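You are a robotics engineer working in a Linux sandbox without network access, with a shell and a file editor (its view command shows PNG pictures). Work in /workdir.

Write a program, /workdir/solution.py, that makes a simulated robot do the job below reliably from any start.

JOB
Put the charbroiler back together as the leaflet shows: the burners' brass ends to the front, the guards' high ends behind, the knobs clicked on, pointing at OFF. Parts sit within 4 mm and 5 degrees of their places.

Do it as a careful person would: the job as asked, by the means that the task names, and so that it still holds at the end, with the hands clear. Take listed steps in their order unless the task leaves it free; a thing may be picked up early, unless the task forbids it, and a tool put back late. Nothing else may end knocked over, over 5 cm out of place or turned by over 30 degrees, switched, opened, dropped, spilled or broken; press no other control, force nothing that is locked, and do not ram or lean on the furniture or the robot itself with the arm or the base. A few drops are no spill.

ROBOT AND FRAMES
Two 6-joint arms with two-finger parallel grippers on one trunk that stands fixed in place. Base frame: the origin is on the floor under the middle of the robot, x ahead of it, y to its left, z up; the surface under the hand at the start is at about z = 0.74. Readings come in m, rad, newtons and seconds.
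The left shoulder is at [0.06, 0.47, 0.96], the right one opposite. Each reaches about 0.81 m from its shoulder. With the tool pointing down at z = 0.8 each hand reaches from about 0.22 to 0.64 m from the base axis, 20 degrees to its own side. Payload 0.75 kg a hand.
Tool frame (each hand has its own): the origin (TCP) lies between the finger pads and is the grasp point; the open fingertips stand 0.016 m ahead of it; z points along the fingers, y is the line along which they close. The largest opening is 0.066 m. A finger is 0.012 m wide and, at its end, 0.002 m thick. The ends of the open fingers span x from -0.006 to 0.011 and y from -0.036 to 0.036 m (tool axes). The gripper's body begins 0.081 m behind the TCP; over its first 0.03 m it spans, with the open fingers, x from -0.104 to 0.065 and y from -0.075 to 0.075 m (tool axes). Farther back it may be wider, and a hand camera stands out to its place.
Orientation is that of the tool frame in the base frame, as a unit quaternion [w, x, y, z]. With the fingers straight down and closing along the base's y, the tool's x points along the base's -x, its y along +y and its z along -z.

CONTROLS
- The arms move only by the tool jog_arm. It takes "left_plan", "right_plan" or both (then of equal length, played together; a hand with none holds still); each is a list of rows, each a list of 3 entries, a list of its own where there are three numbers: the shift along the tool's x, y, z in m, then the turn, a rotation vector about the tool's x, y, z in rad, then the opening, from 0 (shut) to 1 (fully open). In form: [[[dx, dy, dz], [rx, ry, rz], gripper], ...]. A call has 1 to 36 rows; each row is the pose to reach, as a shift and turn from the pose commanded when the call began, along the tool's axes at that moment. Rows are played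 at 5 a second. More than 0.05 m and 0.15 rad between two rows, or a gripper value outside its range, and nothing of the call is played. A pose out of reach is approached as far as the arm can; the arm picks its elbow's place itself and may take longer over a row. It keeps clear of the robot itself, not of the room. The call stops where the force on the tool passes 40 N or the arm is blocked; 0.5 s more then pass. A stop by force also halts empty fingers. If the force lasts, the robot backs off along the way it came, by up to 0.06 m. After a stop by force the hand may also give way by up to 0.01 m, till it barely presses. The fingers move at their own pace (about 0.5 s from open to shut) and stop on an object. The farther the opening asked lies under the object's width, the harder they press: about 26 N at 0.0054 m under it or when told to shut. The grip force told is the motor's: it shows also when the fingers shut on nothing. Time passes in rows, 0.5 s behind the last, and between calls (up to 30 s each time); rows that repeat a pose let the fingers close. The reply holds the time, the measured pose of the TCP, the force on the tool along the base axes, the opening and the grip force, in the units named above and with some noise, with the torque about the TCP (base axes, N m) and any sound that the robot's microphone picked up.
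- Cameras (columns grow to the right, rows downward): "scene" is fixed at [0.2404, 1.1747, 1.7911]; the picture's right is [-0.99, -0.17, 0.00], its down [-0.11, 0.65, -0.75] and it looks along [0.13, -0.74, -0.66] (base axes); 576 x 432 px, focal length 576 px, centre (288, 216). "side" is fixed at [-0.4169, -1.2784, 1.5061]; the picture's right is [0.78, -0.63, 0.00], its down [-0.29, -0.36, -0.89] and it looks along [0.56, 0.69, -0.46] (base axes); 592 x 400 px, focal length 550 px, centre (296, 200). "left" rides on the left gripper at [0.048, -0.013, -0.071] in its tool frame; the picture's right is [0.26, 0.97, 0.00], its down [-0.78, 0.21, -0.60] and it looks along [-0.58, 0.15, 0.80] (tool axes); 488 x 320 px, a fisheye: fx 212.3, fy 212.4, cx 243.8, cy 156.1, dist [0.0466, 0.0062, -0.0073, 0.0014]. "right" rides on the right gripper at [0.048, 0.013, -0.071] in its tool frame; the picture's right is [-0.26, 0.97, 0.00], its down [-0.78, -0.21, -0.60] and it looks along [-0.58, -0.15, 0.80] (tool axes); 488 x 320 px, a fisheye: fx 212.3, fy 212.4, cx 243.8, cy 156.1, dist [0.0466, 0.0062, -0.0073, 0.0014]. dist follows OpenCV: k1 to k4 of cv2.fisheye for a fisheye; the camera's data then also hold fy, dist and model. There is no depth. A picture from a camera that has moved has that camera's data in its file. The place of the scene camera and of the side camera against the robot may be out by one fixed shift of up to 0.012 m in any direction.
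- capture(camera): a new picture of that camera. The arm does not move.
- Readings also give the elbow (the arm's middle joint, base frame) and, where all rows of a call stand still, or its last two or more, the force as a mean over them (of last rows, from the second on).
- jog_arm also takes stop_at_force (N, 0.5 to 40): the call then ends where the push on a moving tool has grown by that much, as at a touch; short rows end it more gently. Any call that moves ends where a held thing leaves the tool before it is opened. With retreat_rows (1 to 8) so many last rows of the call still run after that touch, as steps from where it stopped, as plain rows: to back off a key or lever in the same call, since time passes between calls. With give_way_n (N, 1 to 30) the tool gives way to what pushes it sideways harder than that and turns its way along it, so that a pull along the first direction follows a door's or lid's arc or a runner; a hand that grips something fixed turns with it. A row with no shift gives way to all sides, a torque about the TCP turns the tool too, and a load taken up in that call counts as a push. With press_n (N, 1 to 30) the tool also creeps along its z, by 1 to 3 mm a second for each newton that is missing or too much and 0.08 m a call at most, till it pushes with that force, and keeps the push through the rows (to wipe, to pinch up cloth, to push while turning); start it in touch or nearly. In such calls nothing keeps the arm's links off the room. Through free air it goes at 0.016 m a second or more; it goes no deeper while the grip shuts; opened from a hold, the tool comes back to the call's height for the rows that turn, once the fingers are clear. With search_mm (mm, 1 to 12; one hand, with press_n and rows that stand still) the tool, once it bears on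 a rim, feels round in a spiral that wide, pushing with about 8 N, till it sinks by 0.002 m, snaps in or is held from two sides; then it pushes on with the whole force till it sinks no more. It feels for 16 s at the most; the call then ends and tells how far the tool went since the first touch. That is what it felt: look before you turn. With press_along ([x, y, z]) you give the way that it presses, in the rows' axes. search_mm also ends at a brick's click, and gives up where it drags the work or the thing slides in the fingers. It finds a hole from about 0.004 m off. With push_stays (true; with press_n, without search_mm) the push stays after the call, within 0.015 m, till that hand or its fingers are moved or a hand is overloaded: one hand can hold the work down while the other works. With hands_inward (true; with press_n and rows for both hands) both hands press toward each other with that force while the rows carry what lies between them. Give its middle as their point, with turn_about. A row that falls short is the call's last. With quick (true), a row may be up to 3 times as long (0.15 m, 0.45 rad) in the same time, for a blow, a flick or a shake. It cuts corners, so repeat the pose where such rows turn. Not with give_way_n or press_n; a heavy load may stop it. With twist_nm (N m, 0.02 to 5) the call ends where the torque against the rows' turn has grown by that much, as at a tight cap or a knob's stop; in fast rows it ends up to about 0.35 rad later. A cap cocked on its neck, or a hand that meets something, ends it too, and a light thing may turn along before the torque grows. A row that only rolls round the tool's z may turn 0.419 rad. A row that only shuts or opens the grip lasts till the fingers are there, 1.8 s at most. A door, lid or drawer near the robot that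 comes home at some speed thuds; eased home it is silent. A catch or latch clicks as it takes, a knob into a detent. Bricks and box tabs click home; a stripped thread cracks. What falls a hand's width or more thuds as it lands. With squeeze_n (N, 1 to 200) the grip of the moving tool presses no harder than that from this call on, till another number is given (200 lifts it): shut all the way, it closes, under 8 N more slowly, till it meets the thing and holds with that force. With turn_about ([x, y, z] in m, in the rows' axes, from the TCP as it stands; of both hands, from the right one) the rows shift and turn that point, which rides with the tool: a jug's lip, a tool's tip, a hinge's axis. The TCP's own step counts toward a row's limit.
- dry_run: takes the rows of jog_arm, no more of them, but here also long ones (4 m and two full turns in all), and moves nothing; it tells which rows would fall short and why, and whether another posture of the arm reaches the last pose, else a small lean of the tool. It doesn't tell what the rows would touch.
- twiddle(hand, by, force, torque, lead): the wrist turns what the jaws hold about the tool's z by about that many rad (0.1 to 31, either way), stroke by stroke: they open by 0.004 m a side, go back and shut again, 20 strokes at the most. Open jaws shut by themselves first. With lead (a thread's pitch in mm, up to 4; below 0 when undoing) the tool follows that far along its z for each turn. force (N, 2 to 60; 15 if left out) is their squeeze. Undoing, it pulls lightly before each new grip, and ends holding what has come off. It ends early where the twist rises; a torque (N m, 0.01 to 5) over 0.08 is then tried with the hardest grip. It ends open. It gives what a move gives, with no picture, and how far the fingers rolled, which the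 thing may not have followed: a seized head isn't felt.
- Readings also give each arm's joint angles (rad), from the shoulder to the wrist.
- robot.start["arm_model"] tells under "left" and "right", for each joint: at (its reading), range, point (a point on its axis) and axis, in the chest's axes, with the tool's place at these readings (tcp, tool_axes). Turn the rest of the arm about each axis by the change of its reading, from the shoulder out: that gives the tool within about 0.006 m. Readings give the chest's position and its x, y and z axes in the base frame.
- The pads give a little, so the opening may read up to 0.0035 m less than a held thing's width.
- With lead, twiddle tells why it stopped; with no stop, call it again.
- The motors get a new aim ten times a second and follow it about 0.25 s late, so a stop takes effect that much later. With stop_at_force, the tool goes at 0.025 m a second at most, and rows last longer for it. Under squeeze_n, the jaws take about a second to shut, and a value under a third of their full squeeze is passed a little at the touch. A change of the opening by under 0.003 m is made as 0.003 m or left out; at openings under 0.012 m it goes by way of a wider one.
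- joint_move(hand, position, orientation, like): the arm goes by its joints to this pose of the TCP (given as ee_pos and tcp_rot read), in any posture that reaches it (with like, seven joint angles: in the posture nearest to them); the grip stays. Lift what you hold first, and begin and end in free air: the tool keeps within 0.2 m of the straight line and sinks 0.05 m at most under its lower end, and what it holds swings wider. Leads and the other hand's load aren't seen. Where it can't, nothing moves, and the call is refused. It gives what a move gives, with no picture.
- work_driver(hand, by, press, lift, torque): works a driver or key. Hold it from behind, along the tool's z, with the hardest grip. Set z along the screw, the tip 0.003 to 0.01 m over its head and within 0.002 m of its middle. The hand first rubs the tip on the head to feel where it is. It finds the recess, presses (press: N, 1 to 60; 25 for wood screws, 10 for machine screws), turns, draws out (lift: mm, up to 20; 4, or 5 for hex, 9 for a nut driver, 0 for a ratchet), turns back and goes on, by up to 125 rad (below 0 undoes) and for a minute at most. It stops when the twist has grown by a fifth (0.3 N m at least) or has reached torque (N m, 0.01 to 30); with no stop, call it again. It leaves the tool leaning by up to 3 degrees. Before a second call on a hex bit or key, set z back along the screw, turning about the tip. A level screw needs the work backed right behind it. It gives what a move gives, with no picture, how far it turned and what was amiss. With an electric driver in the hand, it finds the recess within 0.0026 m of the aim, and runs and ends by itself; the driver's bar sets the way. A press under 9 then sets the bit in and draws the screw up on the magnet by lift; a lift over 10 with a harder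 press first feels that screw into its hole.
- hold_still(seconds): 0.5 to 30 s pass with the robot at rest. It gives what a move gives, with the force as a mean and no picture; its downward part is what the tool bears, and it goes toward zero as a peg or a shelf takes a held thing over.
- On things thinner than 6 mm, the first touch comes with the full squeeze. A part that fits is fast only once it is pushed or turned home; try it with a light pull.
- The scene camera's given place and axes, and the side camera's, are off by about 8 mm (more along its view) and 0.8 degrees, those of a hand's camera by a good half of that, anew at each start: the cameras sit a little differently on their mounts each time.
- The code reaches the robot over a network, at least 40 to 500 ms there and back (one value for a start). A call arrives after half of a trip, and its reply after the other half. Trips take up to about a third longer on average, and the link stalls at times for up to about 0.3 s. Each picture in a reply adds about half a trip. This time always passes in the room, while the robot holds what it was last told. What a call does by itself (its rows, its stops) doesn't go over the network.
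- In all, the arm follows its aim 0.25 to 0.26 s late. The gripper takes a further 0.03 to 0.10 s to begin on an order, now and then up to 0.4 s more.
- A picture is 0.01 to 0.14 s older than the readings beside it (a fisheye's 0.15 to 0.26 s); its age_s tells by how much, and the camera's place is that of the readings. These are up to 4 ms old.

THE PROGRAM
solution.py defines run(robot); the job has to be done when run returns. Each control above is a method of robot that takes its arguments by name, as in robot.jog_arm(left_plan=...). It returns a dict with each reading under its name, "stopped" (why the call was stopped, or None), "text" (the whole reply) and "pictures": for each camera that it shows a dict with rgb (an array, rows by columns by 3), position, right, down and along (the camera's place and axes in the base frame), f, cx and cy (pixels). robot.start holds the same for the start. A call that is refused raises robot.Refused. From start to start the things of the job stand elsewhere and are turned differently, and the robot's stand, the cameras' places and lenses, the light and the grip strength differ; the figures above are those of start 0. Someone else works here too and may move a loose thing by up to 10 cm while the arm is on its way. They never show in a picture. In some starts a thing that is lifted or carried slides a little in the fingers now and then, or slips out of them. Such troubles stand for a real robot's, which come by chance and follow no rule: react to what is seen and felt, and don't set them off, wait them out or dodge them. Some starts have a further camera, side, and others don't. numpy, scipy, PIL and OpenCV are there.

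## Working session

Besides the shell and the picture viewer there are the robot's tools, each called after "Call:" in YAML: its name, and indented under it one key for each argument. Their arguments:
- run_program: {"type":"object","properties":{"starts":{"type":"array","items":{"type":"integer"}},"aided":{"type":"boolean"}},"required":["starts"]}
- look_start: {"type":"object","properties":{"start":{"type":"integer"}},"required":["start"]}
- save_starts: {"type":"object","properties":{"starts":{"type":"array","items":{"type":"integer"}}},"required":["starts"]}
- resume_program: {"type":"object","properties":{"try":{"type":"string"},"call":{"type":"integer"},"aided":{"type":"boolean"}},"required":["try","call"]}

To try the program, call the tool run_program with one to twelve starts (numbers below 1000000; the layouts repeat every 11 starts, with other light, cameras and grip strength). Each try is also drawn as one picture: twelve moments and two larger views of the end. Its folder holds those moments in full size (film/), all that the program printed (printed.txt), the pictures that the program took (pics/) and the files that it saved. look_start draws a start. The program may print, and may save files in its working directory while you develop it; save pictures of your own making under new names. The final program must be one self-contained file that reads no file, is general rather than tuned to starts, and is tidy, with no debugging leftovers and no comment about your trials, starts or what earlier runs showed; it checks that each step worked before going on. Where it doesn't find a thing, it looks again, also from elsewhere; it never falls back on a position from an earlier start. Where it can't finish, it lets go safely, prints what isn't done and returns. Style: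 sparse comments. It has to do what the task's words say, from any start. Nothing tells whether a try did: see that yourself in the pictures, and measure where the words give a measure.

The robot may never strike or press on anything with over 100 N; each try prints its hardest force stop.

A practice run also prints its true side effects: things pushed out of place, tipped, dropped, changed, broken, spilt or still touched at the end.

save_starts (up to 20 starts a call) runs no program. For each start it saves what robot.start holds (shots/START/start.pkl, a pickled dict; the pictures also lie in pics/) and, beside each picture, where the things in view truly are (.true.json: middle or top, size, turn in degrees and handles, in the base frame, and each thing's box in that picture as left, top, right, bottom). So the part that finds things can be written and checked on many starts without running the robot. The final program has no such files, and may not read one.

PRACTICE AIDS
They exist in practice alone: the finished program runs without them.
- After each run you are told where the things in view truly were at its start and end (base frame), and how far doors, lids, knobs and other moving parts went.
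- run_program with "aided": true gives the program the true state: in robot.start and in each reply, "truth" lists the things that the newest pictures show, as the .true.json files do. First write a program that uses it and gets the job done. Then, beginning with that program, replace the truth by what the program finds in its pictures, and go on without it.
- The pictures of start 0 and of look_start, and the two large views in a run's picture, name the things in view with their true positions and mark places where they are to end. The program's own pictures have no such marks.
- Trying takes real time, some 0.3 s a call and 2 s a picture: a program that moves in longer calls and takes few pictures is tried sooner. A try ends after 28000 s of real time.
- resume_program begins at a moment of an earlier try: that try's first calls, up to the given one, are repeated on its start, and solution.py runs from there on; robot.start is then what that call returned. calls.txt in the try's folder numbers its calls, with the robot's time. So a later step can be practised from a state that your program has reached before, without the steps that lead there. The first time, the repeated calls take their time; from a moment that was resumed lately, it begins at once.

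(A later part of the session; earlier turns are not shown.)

```bash
cd /workdir && cat src/a_geom.py src/b_shapes.py
```

```text
"""Reassembles the charbroiler: burners, radiants, grates, guards, trough, knobs."""
import copy
import heapq
import itertools

import cv2
import numpy as np
from scipy.ndimage import gaussian_filter1d
from scipy.spatial import ConvexHull
from scipy.spatial.transform import Rotation

MM = 0.001
DEG = np.pi / 180
TABLE = 0.74
STAND = (0.172, 0.62, 0.845)
HANDS = ('left', 'right')
UP = np.array([0, 0, 1.0])
DOWN = np.diag([-1.0, 1.0, -1.0])
norm = np.linalg.norm


# ---------------------------------------------------------------- rigid motions

def rot(v):
    return cv2.Rodrigues(np.asarray(v, float))[0]


def rx(a):
    c, s = np.cos(a), np.sin(a)
    return np.array([[1, 0, 0], [0, c, -s], [0, s, c]])


def ry(a):
    c, s = np.cos(a), np.sin(a)
    return np.array([[c, 0, s], [0, 1, 0], [-s, 0, c]])


def rz(a):
    c, s = np.cos(a), np.sin(a)
    return np.array([[c, -s, 0], [s, c, 0], [0, 0, 1]])


def frame(p=(0, 0, 0), R=np.eye(3)):
    T = np.eye(4)
    T[:3, :3], T[:3, 3] = R, p
    return T


def inv(T):
    return frame(-T[:3, :3].T @ T[:3, 3], T[:3, :3].T)


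def flat(x, y, yaw, z=TABLE):
    return frame((x, y, z), rz(yaw))


def shifted(T, d):
    return frame(T[:3, 3] + d, T[:3, :3])


def twist(d):
    return frame(d[:3], rot(d[3:]))


def untwist(T):
    return np.r_[T[:3, 3], Rotation.from_matrix(T[:3, :3]).as_rotvec()]


def adjoint(T):
    R, (x, y, z) = T[:3, :3], T[:3, 3]
    return np.block([[R, np.array([[0, -z, y], [z, 0, -x], [-y, x, 0]]) @ R], [np.zeros((3, 3)), R]])


def carry(T, P):
    return P @ T[:3, :3].T + T[:3, 3]


def unit(v):
    return v / np.maximum(norm(v, axis=-1, keepdims=True), 1e-12)


def yaw_of(T):
    return np.arctan2(T[1, 0], T[0, 0])


def wrap(a):
    return (a + np.pi) % (2 * np.pi) - np.pi


def spread(shift, turn):
    """Covariance of a twist from standard deviations in mm and degrees."""
    return np.diag(np.r_[np.broadcast_to(shift, 3) * MM, np.broadcast_to(turn, 3) * DEG] ** 2)


# ---------------------------------------------------------------- solid models (given in mm)

def box(x0, x1, y0, y1, z0, z1):
    return np.array(list(itertools.product((x0, x1), (y0, y1), (z0, z1))), float)


def prism(axis, a, b, outline):
    return np.array([np.insert(np.array(p, float), axis, c) for c in (a, b) for p in outline])


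def circle(u, v, r, n=20):
    return [(u + r * np.cos(a), v + r * np.sin(a)) for a in (np.arange(n) + 0.5) * 2 * np.pi / n]


class Shape:
    """Convex solids, each with a tone, and points along the edges that a picture may show."""
    CREASE, HOLLOW, ROUND, MARK = range(4)

    def __init__(self, solids, marks=(), step=2 * MM, outline_only=False):
        self.solids, self.marks, self.outline_only = solids, marks, outline_only
        self.corners = np.vstack([v for v, _ in solids] + [m[0] for m in marks]) * MM
        self.low, self.high = self.corners.min(0), self.corners.max(0)
        self.bounds = np.array([[v.min(0), v.max(0)] for v, _ in solids]) * MM
        self.tones = [tone for _, tone in solids]
        planes, edges, first = [], [], 0
        for v, tone in solids:
            hull = ConvexHull(v * MM)
            eq = hull.equations
            planes.append(eq[np.unique(eq.round(4) + 0.0, axis=0, return_index=True)[1]])
            for f, others in enumerate(hull.neighbors):
                for g in others[others > f]:
                    bend = eq[f, :3] @ eq[g, :3]
                    if bend < 0.999:
                        a, b = np.intersect1d(hull.simplices[f], hull.simplices[g]) + first
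                        edges.append((a, b, eq[f, :3], eq[g, :3], self.ROUND if bend > 0.9 else self.CREASE, tone))
            first += len(v)
        for v, tone in marks:
            up = unit(np.cross(v[1] - v[0], v[2] - v[1]))
            for k in range(len(v)):
                out = unit(np.cross(v[(k + 1) % len(v)] - v[k], up))
                edges.append((first + k, first + (k + 1) % len(v), out, up, self.MARK, tone))
            first += len(v)
        self.planes = np.vstack(planes)
        self.starts = np.cumsum([0] + [len(p) for p in planes[:-1]])
        a, b, n1, n2, kind, tone = (np.array(c) for c in zip(*edges))
        count = np.maximum(norm(self.corners[b] - self.corners[a], axis=1) // step, 1).astype(int)
        e = np.repeat(np.arange(len(a)), count)
        share = np.concatenate([(np.arange(n) + 0.5) / n for n in count])
        P = self.corners[a[e]] + share[:, None] * (self.corners[b[e]] - self.corners[a[e]])
        out, side = unit(n1 + n2)[e], unit(n1 - n2)[e]
        beyond, one, two = (self.depth(P + 0.4 * MM * d) < 0 for d in (out, side, -side))
        kind = kind[e]
        mark, hollow = kind == self.MARK, beyond & (one != two) & (kind == self.CREASE)
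        keep = mark | hollow | ~(beyond | one | two) | ((kind == self.ROUND) & ~beyond)
        kind[hollow] = self.HOLLOW
        out = np.where(hollow[:, None], np.where(one[:, None], -side, side), out)
        self.edge, self.share, self.ends = e[keep], share[keep], (a[e][keep], b[e][keep])
        self.P, self.out, self.kind, self.tone = P[keep], out[keep], kind[keep], tone[e][keep]
        self.n1, self.n2 = n1[e][keep], n2[e][keep]
        self.T = unit(self.corners[self.ends[1]] - self.corners[self.ends[0]])

    def moved(self, T):
        return Shape(*([(carry(T, v * MM) / MM, tone) for v, tone in items] for items in (self.solids, self.marks)))

    def depth(self, P):
        """How far points lie outside the nearest face plane; below zero inside."""
        return np.maximum.reduceat(P @ self.planes[:, :3].T + self.planes[:, 3], self.starts, 1).min(1)

    def distance(self, P):
        gap = np.maximum(self.bounds[:, 0] - P[:, None], P[:, None] - self.bounds[:, 1])
        boxed = np.where((gap > 0).any(2), norm(np.maximum(gap, 0), axis=2), -1)
        faced = np.maximum.reduceat(P @ self.planes[:, :3].T + self.planes[:, 3], self.starts, 1)
        return np.maximum(boxed, faced).min(1)

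    def crossed(self, P, eye):
        """Whether the sight line through each point meets a solid before it, and behind it."""
        height = (P @ self.planes[:, :3].T + self.planes[:, 3]).astype(np.float32)
        rate = ((eye - P) @ self.planes[:, :3].T).astype(np.float32)
        rate[np.abs(rate) < 1e-9] = 1e-9
        t = -height / rate
        enter = np.maximum.reduceat(np.where(rate < 0, t, -np.inf), self.starts, 1)
        leave = np.minimum.reduceat(np.where(rate > 0, t, np.inf), self.starts, 1)
        hit = enter < leave
        return (hit & (leave > 0) & (enter < 1)).any(1), (hit & (leave <= 0)).any(1)


# ---------------------------------------------------------------- the charbroiler, its parts and the hand
# The body's frame lies on the table under the firebox with x to the back. A part's frame lies
# under its middle, with x along it (to the back when it is in place).

PITCH, INNER, OUTER, LEDGE, STEM, WALL_TOP = 100.5, 151.2, 166.4, 79.5, -232.2, 157.7
STEPS = ((85.5, 49.3), (101.8, 81.6), (113.0, 115.5), (123.9, 127.6), (135.2, 0))
SIDES, ROWS, GRATE_FOOT = (-1, 1), (-PITCH, PITCH, 0), 116.5


def body_shape():
    under, end, plate, panel = 12.3, 135.2, -140.9, -191.2
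    solids = [box(-85.5, 85.5, -INNER, INNER, under, 29.8), box(end, 136.5, -172.7, 172.7, under, 229.8),
              box(plate, -end, -OUTER, OUTER, under, 99.8), box(panel, plate, -OUTER, OUTER, under, 59.7),
              box(-260.8, panel, -OUTER, OUTER, under, LEDGE)]
    for s in SIDES:
        solids += [box(-end, end, s * INNER, s * OUTER, under, WALL_TOP),
                   box(panel, plate, s * 102.5, s * OUTER, 59.7, LEDGE),
                   box(plate, -end, s * INNER, s * OUTER, 99.8, 169.8)]
        solids += [box(s * x, s * far, -INNER, INNER, under, z) for (x, z), (far, _) in zip(STEPS, STEPS[1:])]
        for y, t in itertools.product(ROWS, SIDES):
            solids += [box(s * 86.4, s * 101.8, y + t * 13.7, y + t * 21.2, 49.3, 59.7),
                       box(s * 103.5, s * 113.0, y + t * 27.8, y + t * 35.4, 81.6, 88.1)]
    solids += [prism(2, LEDGE, 90.3, circle(STEM, y, 3.5, 16)) for y in ROWS]
    return Shape([(v, 'steel') for v in solids])


def patch(x0, x1, y, z):
    return np.array([(x0, -y, z), (x1, -y, z), (x1, y, z), (x0, y, z)])


def burner_shape():
    solids = [(box(-100, -50.8, -11.4, 11.4, 0, 23), 'brass'), (box(80.5, 100.2, -11.6, 11.6, 0, 23.1), 'iron'),
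              (prism(0, -50.8, 80.5, circle(0, 12, 11.9)), 'iron')]
    ports = [(patch(x - 1.4, x + 1.4, 1.4, 24), 'white') for x in range(-40, 69, 9)]
    return Shape(solids, [(patch(-88.7, -64.3, 6, 23), 'iron')] + ports)


def radiant_shape():
    return Shape([(prism(0, -111, 111, [(0, 26.9), (-26.1, 11.4), (-26.1, 0), (26.1, 0), (26.1, 11.4)]), 'copper')])


def grate_shape():
    bar = np.array([(9.8, 1.8), (20.3, 1.8), (20.3, 20.6), (18.5, 23.5), (11.6, 23.5), (9.8, 20.6)])
    solids = [prism(0, -122, 122, bar * (s, 1)) for s in SIDES] + [box(-4, 4, -9.8, 9.8, 1.2, 8)]
    return Shape([(v, 'iron') for v in solids + [box(s * 110.9, s * 122, -28.8, 28.8, 0, 10) for s in SIDES]])


def guard_shape():
    end = 133.5
    solids = [box(-end, end, s * 12, s * 10.5, 0, 13.9) for s in SIDES] + [box(-end, end, -12, 12, 13.9, 15.4)]
    solids += [prism(1, -1.1, 1.1, [(-end, 15.4), (end, 15.4), (end, 82.2), (28.9, 82.2), (-end, 34.7)])]
    return Shape([(v, 'steel') for v in solids])


def trough_shape():
    solids = [box(-100, 100, s * 20, s * 22, 0, 40) for s in SIDES] + [box(s * 98, s * 100, -20, 20, 0, 40) for s in SIDES]
    return Shape([(v, 'steel') for v in solids + [box(-98, 98, -20, 20, 0, 2)]])


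def knob_shape():
    disc = np.array([(*p, z) for r, z in ((18.8, 0), (17.0, 14.9)) for p in circle(0, 0, r, 24)])
    return Shape([(disc, 'iron'), (box(-16.4, 16.4, -5.4, 5.4, 14.9, 30.6), 'iron')],
                 [(patch(1, 15.5, 1.6, 30.6), 'white')], step=MM)


def finger_solids(side, opening=0.0):
    """One finger in the tool's frame, in mm."""
    layers = ((15.0, -0.9, 9.0, 0.0, 2.1), (-40.0, -20.8, 19.8, 5.54, 26.4), (-57.5, -27.1, 19.8, 7.3, 28.0))
    wedge = np.array([(x, y, z) for z, x0, x1, y0, y1 in layers for x in (x0, x1) for y in (y0, y1)])
    solids = wedge, prism(1, 7.8, 26.6, circle(18.1, -50.5, 9.8, 24)), box(-18.3, 22.5, 7.8, 28.5, -81, -57.5)
    return [((v + (0, opening / 2, 0)) * (1, side, 1), 'iron') for v in solids]


def thinned(P, cell):
    return P[np.unique(np.floor(P / cell).astype(int), axis=0, return_index=True)[1]]


def skin(x0, x1, y0, y1, z0, z1, step=12):
    """Points on the faces of a box, in metres."""
    axes = [np.linspace(a, b, int((b - a) / step) + 2) for a, b in ((x0, x1), (y0, y1), (z0, z1))]
    P = np.array(list(itertools.product(*axes)))
    return P[((P == (x0, y0, z0)) | (P == (x1, y1, z1))).any(1)] * MM


FULL_OPENING = 0.066
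FINGERTIP = np.array([4, 0, 15]) * MM
PADS = frame(FINGERTIP - (0, 0, 6 * MM))
OPEN_FINGERS = Shape(finger_solids(-1, 66) + finger_solids(1, 66), step=0.5 * MM, outline_only=True)
FINGER_EDGES = Shape(finger_solids(1)).P
FINGER_POINTS = thinned(FINGER_EDGES, 5 * MM)
PALM_POINTS = np.vstack([skin(-24, 20, -75, 75, -104, -75), skin(-106, -55, -23, 23, -140, -100, 18),
                         skin(38, 66, -24, 24, -92, -70, 18), skin(-38, 38, -38, 38, -200, -110, 30)])
HAND_CORNERS = np.array([*itertools.product((-24, 20), (-75, -62, -50, 50, 62, 75), (-75,)),
                         *itertools.product((-106, 66), (-23, 23), (-92,))]) * MM
BODY = body_shape()
BODY_BLOCKS = [skin(-261, -141, -167, 167, 0, 80, 40), skin(-141, 136, -167, 167, 0, 158, 40),
               skin(135, 137, -173, 173, 0, 230, 40)]


def fingers_at(opening, points=FINGER_POINTS):
    return [(points + (0, opening / 2, 0)) * (1, s, 1) for s in SIDES]


def both_ways(values):
    return sorted({s * v for v in values for s in SIDES})


def grasps(width, tip, touch, middle=0, offsets=(0, 12, 24, 36), lever=20, aside=0, rolls=(0,), lean=40, turn=0, cost=0.0):
    """Tool poses on a part, with the fingertips down to tip and the middle of their touch at touch."""
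    found = []
    choices = both_ways(offsets), both_ways([aside]), both_ways(rolls), range(-lean, lean + 1, 8), (0, 180)
    for offset, y, roll, pitch, flip in itertools.product(*choices):
        R = rz((turn + flip) * DEG) @ rx(roll * DEG) @ ry(pitch * DEG) @ DOWN
        depth = (5 * abs(R[2, 0]) + (width / 2 + 2) * abs(R[2, 1]) + tip - touch) / R[2, 2]
        pose = frame(np.array([middle + offset, y, touch]) * MM - R @ (FINGERTIP - (0, 0, depth * MM)), R)
        found.append((pose, width * MM, cost + (offset / lever) ** 2 + (pitch / 40) ** 2 + (roll / 25) ** 2))
    return found


def trough_grasps():
    """A trough is taken by a wall. It shows where it lies along the fingers only if an end is under the camera."""
    ends = np.array([(-98, 0, 36), (98, 0, 36)]) * MM
    return [(pose, width, cost + 4 * (carry(inv(pose), ends)[:, 0].max() > 50 * MM))
            for pose, width, cost in grasps(2.0, 26, 33, offsets=(0, 28, 54, 64), lever=70, aside=21)]


class Kind:
    """A sort of part. At the heights of its gates above the seat it enters a guide; on its way down it keeps a berth
    to the front and to the middle. It may be taken rolled by tilts, and let go askew (roll, sideways shift, height). At shelf it can
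    wait on the body's ledge."""

    def __init__(self, name, shape, weight, seats, gates, shelf, holds, tows=(), reversible=False, tilts=(),
                 askew=((0, 0, 0),), berth=(0, 0)):
        self.name, self.shape, self.weight, self.shelf = name, shape, weight, shelf * MM
        self.upright, self.fallen = self, []
        self.berths = [-np.array([berth[0], berth[1] * np.sign(y), 0]) * MM for _, y, _, _ in seats]
        self.seats, self.gates = [frame(np.array(p) * MM, rz(yaw * DEG)) for *p, yaw in seats], np.array(gates) * MM
        self.turns = [frame(R=rz(a)) for a in ((0, np.pi) if reversible else (0,))]
        self.yaws = np.arange(0, 360 / len(self.turns), 4 if shape.high[0] > 50 * MM else 45) * DEG
        self.tilts = np.array(both_ways((0,) + tilts)) * DEG
        self.askew = np.array(sorted({(s * r, s * y, z) for r, y, z in askew for s in SIDES})) * (DEG, MM, MM)
        self.points = thinned(shape.P, 7 * MM)
        holds = [hold for hold in holds if shape.distance(carry(hold[0], PALM_POINTS)).min() > 6 * MM]
        self.grasps, self.widths, self.grasp_costs = (np.array(column) for column in zip(*holds))
        self.tow_opening = min(max([hold[1] for hold in tows], default=0) + 14 * MM, FULL_OPENING)
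        self.tows = np.array([hold[0] for hold in tows if self.clears(hold[0], self.tow_opening)])

    def clears(self, tool, opening):
        return self.shape.distance(carry(tool, np.vstack([*fingers_at(opening), PALM_POINTS]))).min() > MM

    def ends(self, pose):
        return carry(pose, np.array([self.shape.low, self.shape.high]) * (1, 0, 0))

    def misfit(self, pose, wanted):
        """How far the two ends lie from where they are wanted, in the level axes of that place."""
        return (self.ends(pose) - self.ends(wanted)) @ rz(yaw_of(wanted))

    def perches(self):
        """Ways to lie over a seat: home, or with an end or both held up by a guide. A trough can overlap it far."""
        length, heights = self.shape.high[0] - self.shape.low[0], (0, *self.gates)
        return [frame((np.sign(b - a) * overlap * MM, 0, (a + b) / 2), ry(np.arcsin((a - b) / length)))
                for a, b in itertools.product(heights, heights) if abs(a - b) < length / 4
                for overlap in ((3, 9, 15, 22) if self is TROUGH and a != b else (0,))]


class Fallen(Kind):
    """A part on its side is a kind of its own, whose seats are places where it can be stood up again."""

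    def __init__(self, upright, roll, stands, holds, leans):
        corners = upright.shape.corners @ rx(roll * DEG).T
        self.fall = frame((0, -(corners[:, 1].min() + corners[:, 1].max()) / 2, -corners[:, 2].min()), rx(roll * DEG))
        holds = [(self.fall @ pose, width, cost) for pose, width, cost in holds]
        super().__init__(upright.name, upright.shape.moved(self.fall), upright.weight, stands, (55,), upright.shelf / MM,
                         holds, holds, askew=[(lean, 0, -1) for lean in leans])
        self.upright, self.turns = upright, [inv(self.fall)]


def fallen_guard(side):
    """It is taken across the upper leg of its foot, and stood on the grates with the hand nearly level."""
    foot = frame((0, 0, 7.7 * MM), rx(-side * 90 * DEG))
    holds = [(foot @ pose, width, cost) for pose, width, cost in grasps(15.4, 3.5, 8, middle=12, offsets=(0, 12), lean=32)]
    return Fallen(GUARD, side * 99.3, [(x, 0, 139, side * 90) for x in (-103, -60)], holds, (8, 11, 14))


BURNER = Kind('burner', burner_shape(), 2.8, [(0, y, 49.3, 0) for y in ROWS], (32.3, 10.4), -210,
              grasps(23.6, 2.5, 12, rolls=(0, 7)) + grasps(23.6, 1, 12, rolls=(14, 20, 26), cost=0.3),
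              grasps(23.6, 3, 12, offsets=(0, 30, 70), rolls=(0, 12, 24)) + grasps(23.6, 1, 12, offsets=(0, 40, 80), rolls=(35, 44), lean=16),
              askew=[(0, 0, z) for z in (0, 6, 12, 17, 22)] + [(roll, 0, z) for roll in (8, 15) for z in (0, 10)])
RADIANT = Kind('radiant', radiant_shape(), 1.6, [(0, y, 81.6, 0) for y in ROWS], (33.9, 6.5), -196,
               grasps(52.2, 3, 7) + grasps(52.2, 5.5, 8.5, cost=1),
               grasps(52.2, 3, 7, offsets=(0, 40, 85), rolls=(0, 7)), True, (4, 7),
               [(roll, 0, z) for roll in (0, 4, 7, 10) for z in (0, 4, 10, 16)])
GRATE = Kind('grate', grate_shape(), 6.2, [(0, y, 115.5, 0) for y in (-121.5, 121.5, -61.2, 61.2, 0)], (12.1,), -196,
             grasps(40.6, 9, 15, offsets=(0, 10), lever=8) + grasps(10.5, 10.5, 16, offsets=(0, 6), lever=4, aside=15, cost=2),
             grasps(12, 9.5, 16, offsets=(0, 20, 45, 85), aside=15, rolls=(0, 12, 20))
             + grasps(11.1, 0.5, 5, offsets=(GRATE_FOOT,), aside=27.3, rolls=(0, 10), lean=56, turn=90),
             True, (6, 11), berth=(0, 9))
GUARD = Kind('guard', guard_shape(), 1.5, [(0, s * 158.8, WALL_TOP - 13.9, 0) for s in SIDES], (13.9,), -210,
             grasps(2.2, 55, 66, middle=12), grasps(2.2, 28, 38, offsets=(0, 40, 80), rolls=(0, 12)),
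             tilts=(6, 12), askew=[(6, 0.7, 0)], berth=(12, 0))
TROUGH = Kind('trough', trough_shape(), 1.2, [(-166, 0, 59.7, 90)], (40.1, 19.8), -201,
              trough_grasps(), grasps(2.0, 26, 33, offsets=(0, 40, 70), aside=21, rolls=(0, 12, 24)),
              True, (6, 11, 16, 22, 28), askew=[(0, 0, 0), (5, 1, 0)], berth=(5, 0))
KNOB = Kind('knob', knob_shape(), 0.3, [(STEM, y, LEDGE, 0) for y in ROWS], (10.8,), -222,
            grasps(10.8, 18, 24, offsets=(0,)) + grasps(32.8, 18, 24, offsets=(0,), turn=90, cost=1.5))
GUARD.fallen = [fallen_guard(side) for side in SIDES]
KINDS = BURNER, RADIANT, GRATE, GUARD, TROUGH, KNOB
```

```bash
cd /workdir && cat src/c_vision.py src/d_search.py
```

```text
# ---------------------------------------------------------------- fitting models to pictures

class Picture:
    def __init__(self, data):
        self.rgb = data['rgb'].astype(np.float32)
        self.grey = self.rgb.mean(2)
        self.focal = np.array([data['f'], data.get('fy', data['f'])])
        self.centre = np.array([data['cx'], data['cy']])
        self.dist = data['dist'] if data.get('model') == 'fisheye' else None
        axes = Rotation.from_matrix(np.array([data['right'], data['down'], data['along']]).T).as_matrix()
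        self.pose = frame(data['position'], axes)
        self.free = np.zeros(self.grey.shape, np.uint8)
        self.free[2:-2, 2:-2] = 1
        if self.dist is not None:
            v, u = np.indices(self.grey.shape)
            self.free[np.hypot(u - self.centre[0], v - self.centre[1]) > 0.485 * self.grey.shape[1]] = 0
        fine = np.abs(self.grey - cv2.GaussianBlur(self.grey, (0, 0), 1.5))
        self.layers = None
        self.noise = 1.5 * np.median(fine[self.free > 0]) + 0.2

    def project(self, P):
        if self.dist is None:
            return P[..., :2] / np.maximum(P[..., 2:], 1e-3) * self.focal + self.centre
        r = np.maximum(np.hypot(P[..., 0], P[..., 1]), 1e-9)
        a = np.minimum(np.arctan2(r, P[..., 2]), 1.5)
        k, a2 = self.dist, a * a
        scale = a * (1 + a2 * (k[0] + a2 * (k[1] + a2 * (k[2] + a2 * k[3])))) / r
        return P[..., :2] * scale[..., None] * self.focal + self.centre

    def tones(self):
        """Per pixel: log brightness, and how dark and how warm it is beside the pale table."""
        if self.layers is None:
            smooth = cv2.GaussianBlur(self.rgb, (0, 0), 0.7) + 4
            grey = smooth.mean(2)
            hue = (smooth[..., 0] - smooth[..., 2]) / grey
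            seen = self.free > 0
            pale = np.percentile(grey[seen], 70)
            neutral = np.median(hue[seen & (grey > pale)])
            dark = np.clip((0.6 - grey / pale) / 0.25, 0, 1)
            warm = np.clip((hue - neutral - 0.08) / 0.15, 0, 1) * np.clip((grey / pale - 0.2) / 0.1, 0, 1)
            warm = np.maximum(warm, np.clip((grey - 240) / 12, 0, 1))
            self.layers = np.dstack([np.log(grey), dark * (1 - warm), warm]).astype(np.float32)
        return self.layers

    def hide(self, P, margin):
        """Takes what lies behind points (in the camera's frame) out of the picture."""
        outline = cv2.convexHull(np.clip(self.project(P), -2000, 2000).astype(np.int32))
        cv2.fillConvexPoly(self.free, outline, 0)
        cv2.polylines(self.free, [outline], True, 0, 2 * margin)

    def read(self, layer, uv):
        grid = uv.reshape(-1, uv.shape[-2], 2).astype(np.float32)
        values = cv2.remap(layer, grid, None, cv2.INTER_LINEAR, borderMode=cv2.BORDER_REPLICATE)
        return values.reshape(uv.shape[:-1] + layer.shape[2:])

    def shows(self, uv):
        u, v = np.clip(np.rint(uv), 0, np.array(self.free.shape[::-1]) - 1).astype(int).reshape(-1, 2).T
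        return self.free[v, u].reshape(uv.shape[:-1]) > 0


class Edges:
    """The edges of a shape that a picture should show at pose T (shape to camera)."""

    def __init__(self, pic, shape, T, others=(), backlit=False, spacing=3.0):
        self.pic, self.shape = pic, shape
        eye = inv(T)[:3, 3]
        uv = pic.project(carry(T, shape.P))
        sight = eye - shape.P
        one, two = (shape.n1 * sight).sum(1) > 0, (shape.n2 * sight).sum(1) > 0
        facing = np.select([shape.kind == shape.ROUND, shape.kind == shape.MARK], [one != two, two], one | two)
        i = np.flatnonzero(facing & pic.shows(uv))
        cells = np.c_[shape.edge[i], uv[i] // spacing].astype(np.int64) @ (1 << 24, 1 << 12, 1)
        i = i[np.sort(np.unique(cells, return_index=True)[1])]
        lifted = shape.P[i] + shape.out[i] * 0.4 * MM
        hidden, backed = shape.crossed(lifted, eye) if len(i) else (np.zeros(0, bool),) * 2
        for other, pose in others:
            if len(i):
                into = inv(pose) @ T
                before, behind = other.crossed(carry(into, lifted), inv(pose)[:3, 3])
                hidden, backed = hidden | before, backed | behind
        rim = (one != two)[i] & ~backed & np.isin(shape.kind[i], (shape.CREASE, shape.ROUND))
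        keep = ~hidden & (rim | (not shape.outline_only))
        self.index, self.rim = i[keep], rim[keep]
        i = self.index
        kind, tone = shape.kind[i], shape.tone[i]
        self.sign = np.where(kind == shape.MARK, np.where(tone == 'white', -1, 1), self.rim & (tone == 'iron') & backlit)
        self.outward = np.where((kind == shape.MARK)[:, None], shape.n1[i], shape.out[i])
        self.edge = np.unique(shape.edge[i], return_inverse=True)[1]
        self.place(T)

    def __len__(self):
        return len(self.index)

    def place(self, T):
        P, R = self.shape.P[self.index], T[:3, :3]
        X = carry(T, P)
        self.uv = self.pic.project(X)
        slope = (self.pic.project(X[:, None] + 1e-5 * R.T) - self.uv[:, None]) / 1e-5
        self.along = unit(np.einsum('nk,nkc->nc', self.shape.T[self.index], slope))
        across = self.along[:, ::-1] * (1, -1)
        flip = np.einsum('nk,nkc,nc->n', self.outward, slope, across) < 0
        self.across = np.where(flip[:, None], -across, across)
        g = np.einsum('nkc,nc->nk', slope, self.across)
        self.J = np.c_[g, np.cross(P, g)]

    def evidence(self, reach, step):
        """Edge strength across each point, for offsets from -reach to reach pixels."""
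        pad = int(round(3 / step))
        offsets = np.arange(-int(reach / step) - pad, int(reach / step) + pad + 1) * step
        line = self.uv[:, None] + self.across[:, None] * offsets[:, None]
        band = line[:, None] + self.along[:, None, None] * np.arange(-3, 3.1, 1.5)[:, None, None]
        values = self.pic.read(self.pic.rgb, band).mean(1)
        first = gaussian_filter1d(values, 0.8 / step, axis=1, order=1) / step
        second = gaussian_filter1d(values - values.mean(1, keepdims=True), 1.0 / step, axis=1, order=2) / step ** 2
        strength = np.sqrt((first ** 2 + 1.5 * second ** 2).mean(2))
        signed = np.maximum(first.mean(2) * self.sign[:, None], 0)
        level = gaussian_filter1d(values.mean(2), 2 / step, axis=1)
        floor = 0.35 * self.pic.noise + 0.008 * level
        strength = np.where(self.sign[:, None] != 0, signed, strength)
        floor = np.where(self.sign[:, None] != 0, floor + 0.04 * level, floor)
        inner = slice(pad, -pad)
        return offsets[inner], strength[:, inner], floor[:, inner], self.pic.shows(line)[:, inner]

    def match(self, window):
        """Offset of the likeliest edge near each point, and how clear it is (0 to 1)."""
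        d, s, floor, shown = self.evidence(2.5 * window + 0.5, 0.5)
        peak = (s[:, 1:-1] >= s[:, :-2]) & (s[:, 1:-1] > s[:, 2:]) & shown[:, 1:-1]
        clear = (s ** 2 / (s ** 2 + 4 * floor ** 2))[:, 1:-1] * peak
        k = (clear * np.sqrt(s[:, 1:-1]) * np.exp(-0.5 * (d[1:-1] / window) ** 2)).argmax(1)
        n = np.arange(len(k))
        a, b, c = s[n, k], s[n, k + 1], s[n, k + 2]
        return d[k + 1] + np.clip(0.25 * (c - a) / np.maximum(2 * b - a - c, 1e-6), -0.25, 0.25), clear[n, k]

    def weights(self, offset, clear, window):
        """Inverse variances; the points of one edge share its error."""
        w = clear / (1 + (offset / window) ** 2) ** 2
        bias = 0.25 ** 2 + (0.2 * MM * norm(self.J[:, :3], axis=1)) ** 2
        return w / (0.7 ** 2 + np.bincount(self.edge, clear)[self.edge] * bias / 2)

    def search(self, cov, rng, tries):
        """Twists within the covariance that lay the edges best on those of the picture."""
        root = np.linalg.cholesky(cov + 1e-14 * np.eye(6))
        A = self.J @ root
        reach = int(np.clip(3 * np.percentile(norm(A, axis=1), 80), 5, 45))
        _, s, floor, shown = self.evidence(reach, 1.0)
        table = s ** 2 / (s ** 2 + 9 * floor ** 2) * np.clip(s / gaussian_filter1d(s + 1e-3, 2.5, axis=1), 0, 1.6)
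        table = (table - gaussian_filter1d(table, 6, axis=1)) * shown
        weight = 1 / np.sqrt(1 + np.bincount(self.edge)[self.edge] / 8)
        table = np.pad(table * weight[:, None], ((0, 0), (1, 1))).astype(np.float32)
        pick = rng.permutation(len(A))[:400]
        A, table = A[pick].astype(np.float32), table[pick]
        rows = np.arange(len(A)) * table.shape[1]
        gain = 60 / weight[pick].sum()
        sharp = A.T @ A / len(A)
        z = (rng.standard_normal((tries, 6)) * 1.2).astype(np.float32)
        z[0] = 0
        for blur, keep in ((2.5, 60), (1.6, 40), (1.0, 20), (0.6, 10), (0.6, 10)):
            soft = gaussian_filter1d(table, blur, axis=1).ravel() * max(blur, 1)
            columns = np.clip(z @ A.T + (reach + 1.5), 0, 2 * reach + 2).astype(np.int32)
            score = gain * soft[columns + rows].sum(1) - 0.5 * (z ** 2).sum(1)
            order = np.argsort(-score)
            best = []
            while len(order) and len(best) < keep:
                best.append(z[order[0]])
                gap = z[order] - best[-1]
                order = order[((gap @ sharp) * gap).sum(1) > (0.8 * blur) ** 2]
            best = np.array(best)
            jitter = np.linalg.cholesky(np.linalg.inv(sharp / (0.45 * blur) ** 2 + 2 * np.eye(6)))
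            z = np.vstack([best] * 60)
            z[len(best):] += rng.standard_normal((len(z) - len(best), 6)) @ jitter.T
        return best @ root.T


class Fit:
    """Pose of a shape in the camera's frame, from a guess with a covariance in the shape's own axes."""

    def __init__(self, pic, shape, guess, cov, others=(), backlit=False, tries=3000, runs=2):
        self.pose, self.cov, self.info = guess, cov, np.zeros((6, 6))
        self.count = self.support = self.rim_support = 0
        self.surprise, self.merit = 0.0, -np.inf
        self.pull = np.zeros(6)
        edges = Edges(pic, shape, guess, others, backlit)
        if len(edges) < 12:
            return
        starts = edges.search(cov, np.random.default_rng(0), tries)[:runs] if tries else np.zeros((1, 6))
        prior = np.linalg.inv(cov + 1e-14 * np.eye(6))
        for start in starts:
            T = guess @ twist(start)
            edges = Edges(pic, shape, T, others, backlit)
            if len(edges) < 12:
                continue
            for window in (2.0, 1.4, 1.0, 1.0):
                offset, clear = edges.match(window)
                away = untwist(inv(guess) @ T)
                step = np.zeros(6)
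                for _ in range(4):
                    w = edges.weights(offset - edges.J @ step, clear, window)
                    info = edges.J.T @ (edges.J * w[:, None])
                    step = np.linalg.solve(info + prior, edges.J.T @ (w * offset) - prior @ away)
                T = T @ twist(step)
                left = offset - edges.J @ step
                edges.place(T)
            away = untwist(inv(guess) @ T)
            hit = clear * np.exp(-0.5 * (left / 0.8) ** 2)
            share = 1 / np.sqrt(1 + np.bincount(edges.edge)[edges.edge] / 8)
            support = hit @ share / share.sum()
            merit = 80 * support - 0.5 * away @ prior @ away
            if merit > self.merit:
                self.pose, self.info, self.cov = T, info, np.linalg.inv(info + prior)
                self.count, self.support, self.merit = len(edges), support, merit
                self.rim_support = hit[edges.rim].mean() if edges.rim.any() else 0
                self.surprise, self.pull = away @ prior @ away, prior @ away
                self.edges, self.hit = edges, hit


# ---------------------------------------------------------------- searching the table

class Overhead:
    """Pictures laid onto level planes, where edges at a plane's height agree from all views."""

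    def __init__(self, views, x, y, cell=2 * MM):
        self.views, self.cell, self.levels = views, cell, {}
        self.x, self.y = np.arange(*x, cell), np.arange(*y, cell)
        self.grid = np.stack(np.meshgrid(self.x, self.y, [0.0], indexing='ij'), -1)[:, :, 0].astype(np.float32)
        self.open = np.ones(self.grid.shape[:2], np.uint8)

    def keep_to_table(self):
        _, _, dark, warm = self.level(TABLE)
        pale = cv2.morphologyEx((dark + warm < 0.3).astype(np.uint8), cv2.MORPH_OPEN, np.ones((5, 5), np.uint8))
        outlines = cv2.findContours(pale, cv2.RETR_EXTERNAL, cv2.CHAIN_APPROX_SIMPLE)[0]
        top = cv2.fillConvexPoly(0 * self.open, cv2.convexHull(max(outlines, key=cv2.contourArea)), 1)
        self.open &= cv2.erode(top, np.ones((5, 5), np.uint8))

    def blank(self, P):
        cells = np.rint((P[:, 1::-1] - (self.y[0], self.x[0])) / self.cell).astype(np.int32)
        cv2.fillConvexPoly(self.open, cv2.convexHull(cells), 0)
        cv2.polylines(self.open, [cv2.convexHull(cells)], True, 0, 3)

    def level(self, z):
        """Edge direction (doubled angle, two layers), darkness and warmth of colour at a height."""
        key = int(round(z / (1.5 * self.cell)))
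        if key not in self.levels:
            total, count = np.zeros((4,) + self.grid.shape[:2], np.float32), 1e-3
            for pic, camera in self.views:
                X = carry(inv(camera).astype(np.float32), self.grid + np.float32([0, 0, key * 1.5 * self.cell]))
                uv = pic.project(X)
                seen = cv2.erode(pic.shows(uv).astype(np.uint8), np.ones((3, 3), np.uint8)) * (X[..., 2] > 0)
                weight = (seen / (1 + (norm(X, axis=2) / pic.focal[0] / self.cell) ** 3)).astype(np.float32)
                grey, dark, warm = np.moveaxis(pic.read(pic.tones(), uv), 2, 0)
                gx, gy = np.gradient(grey)
                layers = [gx * gx - gy * gy, 2 * gx * gy, gx * gx + gy * gy]
                a, b, power = (cv2.GaussianBlur(v, (0, 0), 0.7) for v in layers)
                scale = power + 0.012 ** 2 + 0.3 * cv2.GaussianBlur(power, (0, 0), 2)
                total += np.array([a / scale, b / scale, dark, warm]) * weight
                count = count + weight
            self.levels[key] = total / (count + 0.1)
        return self.levels[key]

    def scores(self, pattern, yaw, base):
        total = np.zeros(self.grid.shape[:2], np.float32)
        rows, columns = total.shape
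        layers = {}
        for (x, y, z), angle, layer, weight in pattern:
            level = self.level(base + z)
            key = id(level), angle, layer
            if key not in layers:
                turn = np.float32(2 * (angle + yaw))
                layers[key] = self.open * (level[layer] if layer else level[0] * np.cos(turn) + level[1] * np.sin(turn))
            i, j = np.rint((rz(yaw) @ (x, y, 0))[:2] / self.cell).astype(int)
            if abs(i) < rows and abs(j) < columns:
                total[max(-i, 0):rows - max(i, 0), max(-j, 0):columns - max(j, 0)] += (
                    weight * layers[key][max(i, 0):rows + min(i, 0), max(j, 0):columns + min(j, 0)])
        return total

    def find(self, shape, yaws, count, base=TABLE):
        """The likeliest level poses of a shape, best first."""
        pattern, found = top_pattern(shape), []
        for yaw in yaws:
            score = self.scores(pattern, yaw, base)
            peaks = np.flatnonzero(score == cv2.dilate(score, np.ones((9, 9), np.uint8)))
            for k in peaks[np.argsort(-score.flat[peaks])[:count]]:
                found.append((score.flat[k], flat(*self.grid.reshape(-1, 3)[k, :2], yaw, base)))
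        ends, best = np.array([shape.low, shape.high]) * (1, 0, 0), []
        for score, T in sorted(found, key=lambda f: -f[0]):
            if all(norm(carry(T, ends) - carry(other, ends), axis=1).max() > 0.022 for _, other in best):
                best.append((score, T))
            if len(best) == count:
                break
        return best


def top_pattern(shape):
    """What marks a shape from above: (point, direction across the edge, layer, weight)."""
    rng = np.random.default_rng(0)
    P = shape.P + shape.out * 0.4 * MM
    open_above = ~shape.crossed(P, np.array([0.01, 0.01, 5.0]))[0]
    level = (np.abs(shape.T[:, 2]) < 0.5) & open_above & (shape.kind != shape.ROUND)
    across = np.round(np.arctan2(shape.T[:, 0], -shape.T[:, 1]) % np.pi, 2)
    pattern = []
    for ends, share in ((False, 0.7), (True, 0.3)):
        i = np.flatnonzero(level & ((np.abs(shape.T[:, 1]) > 0.7) == ends))
        i = rng.permutation(i)[:int(110 * share)]
        pattern += [(shape.P[k], across[k], 0, share / len(i)) for k in i]
    middle = min(shape.high[2] / 2, 0.012)
    spots = rng.uniform(shape.low - 0.014, shape.high + 0.014, (4000, 3))
    spots[:, 2] = middle
    inside = np.maximum.reduceat(spots @ shape.planes[:, :3].T + shape.planes[:, 3], shape.starts, 1) < -2 * MM
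    beside = spots[np.abs(shape.distance(spots) - 0.011) < 0.003][:24]
    for layer, tones in ((2, ('iron',)), (3, ('brass', 'copper'))):
        within = spots[inside[:, np.isin(shape.tones, tones)].any(1)][:24]
        if len(within):
            pattern += [(p, 0, layer, 0.6 / len(within)) for p in within]
            pattern += [(p, 0, layer, -0.5 / len(beside)) for p in beside]
    return pattern
```

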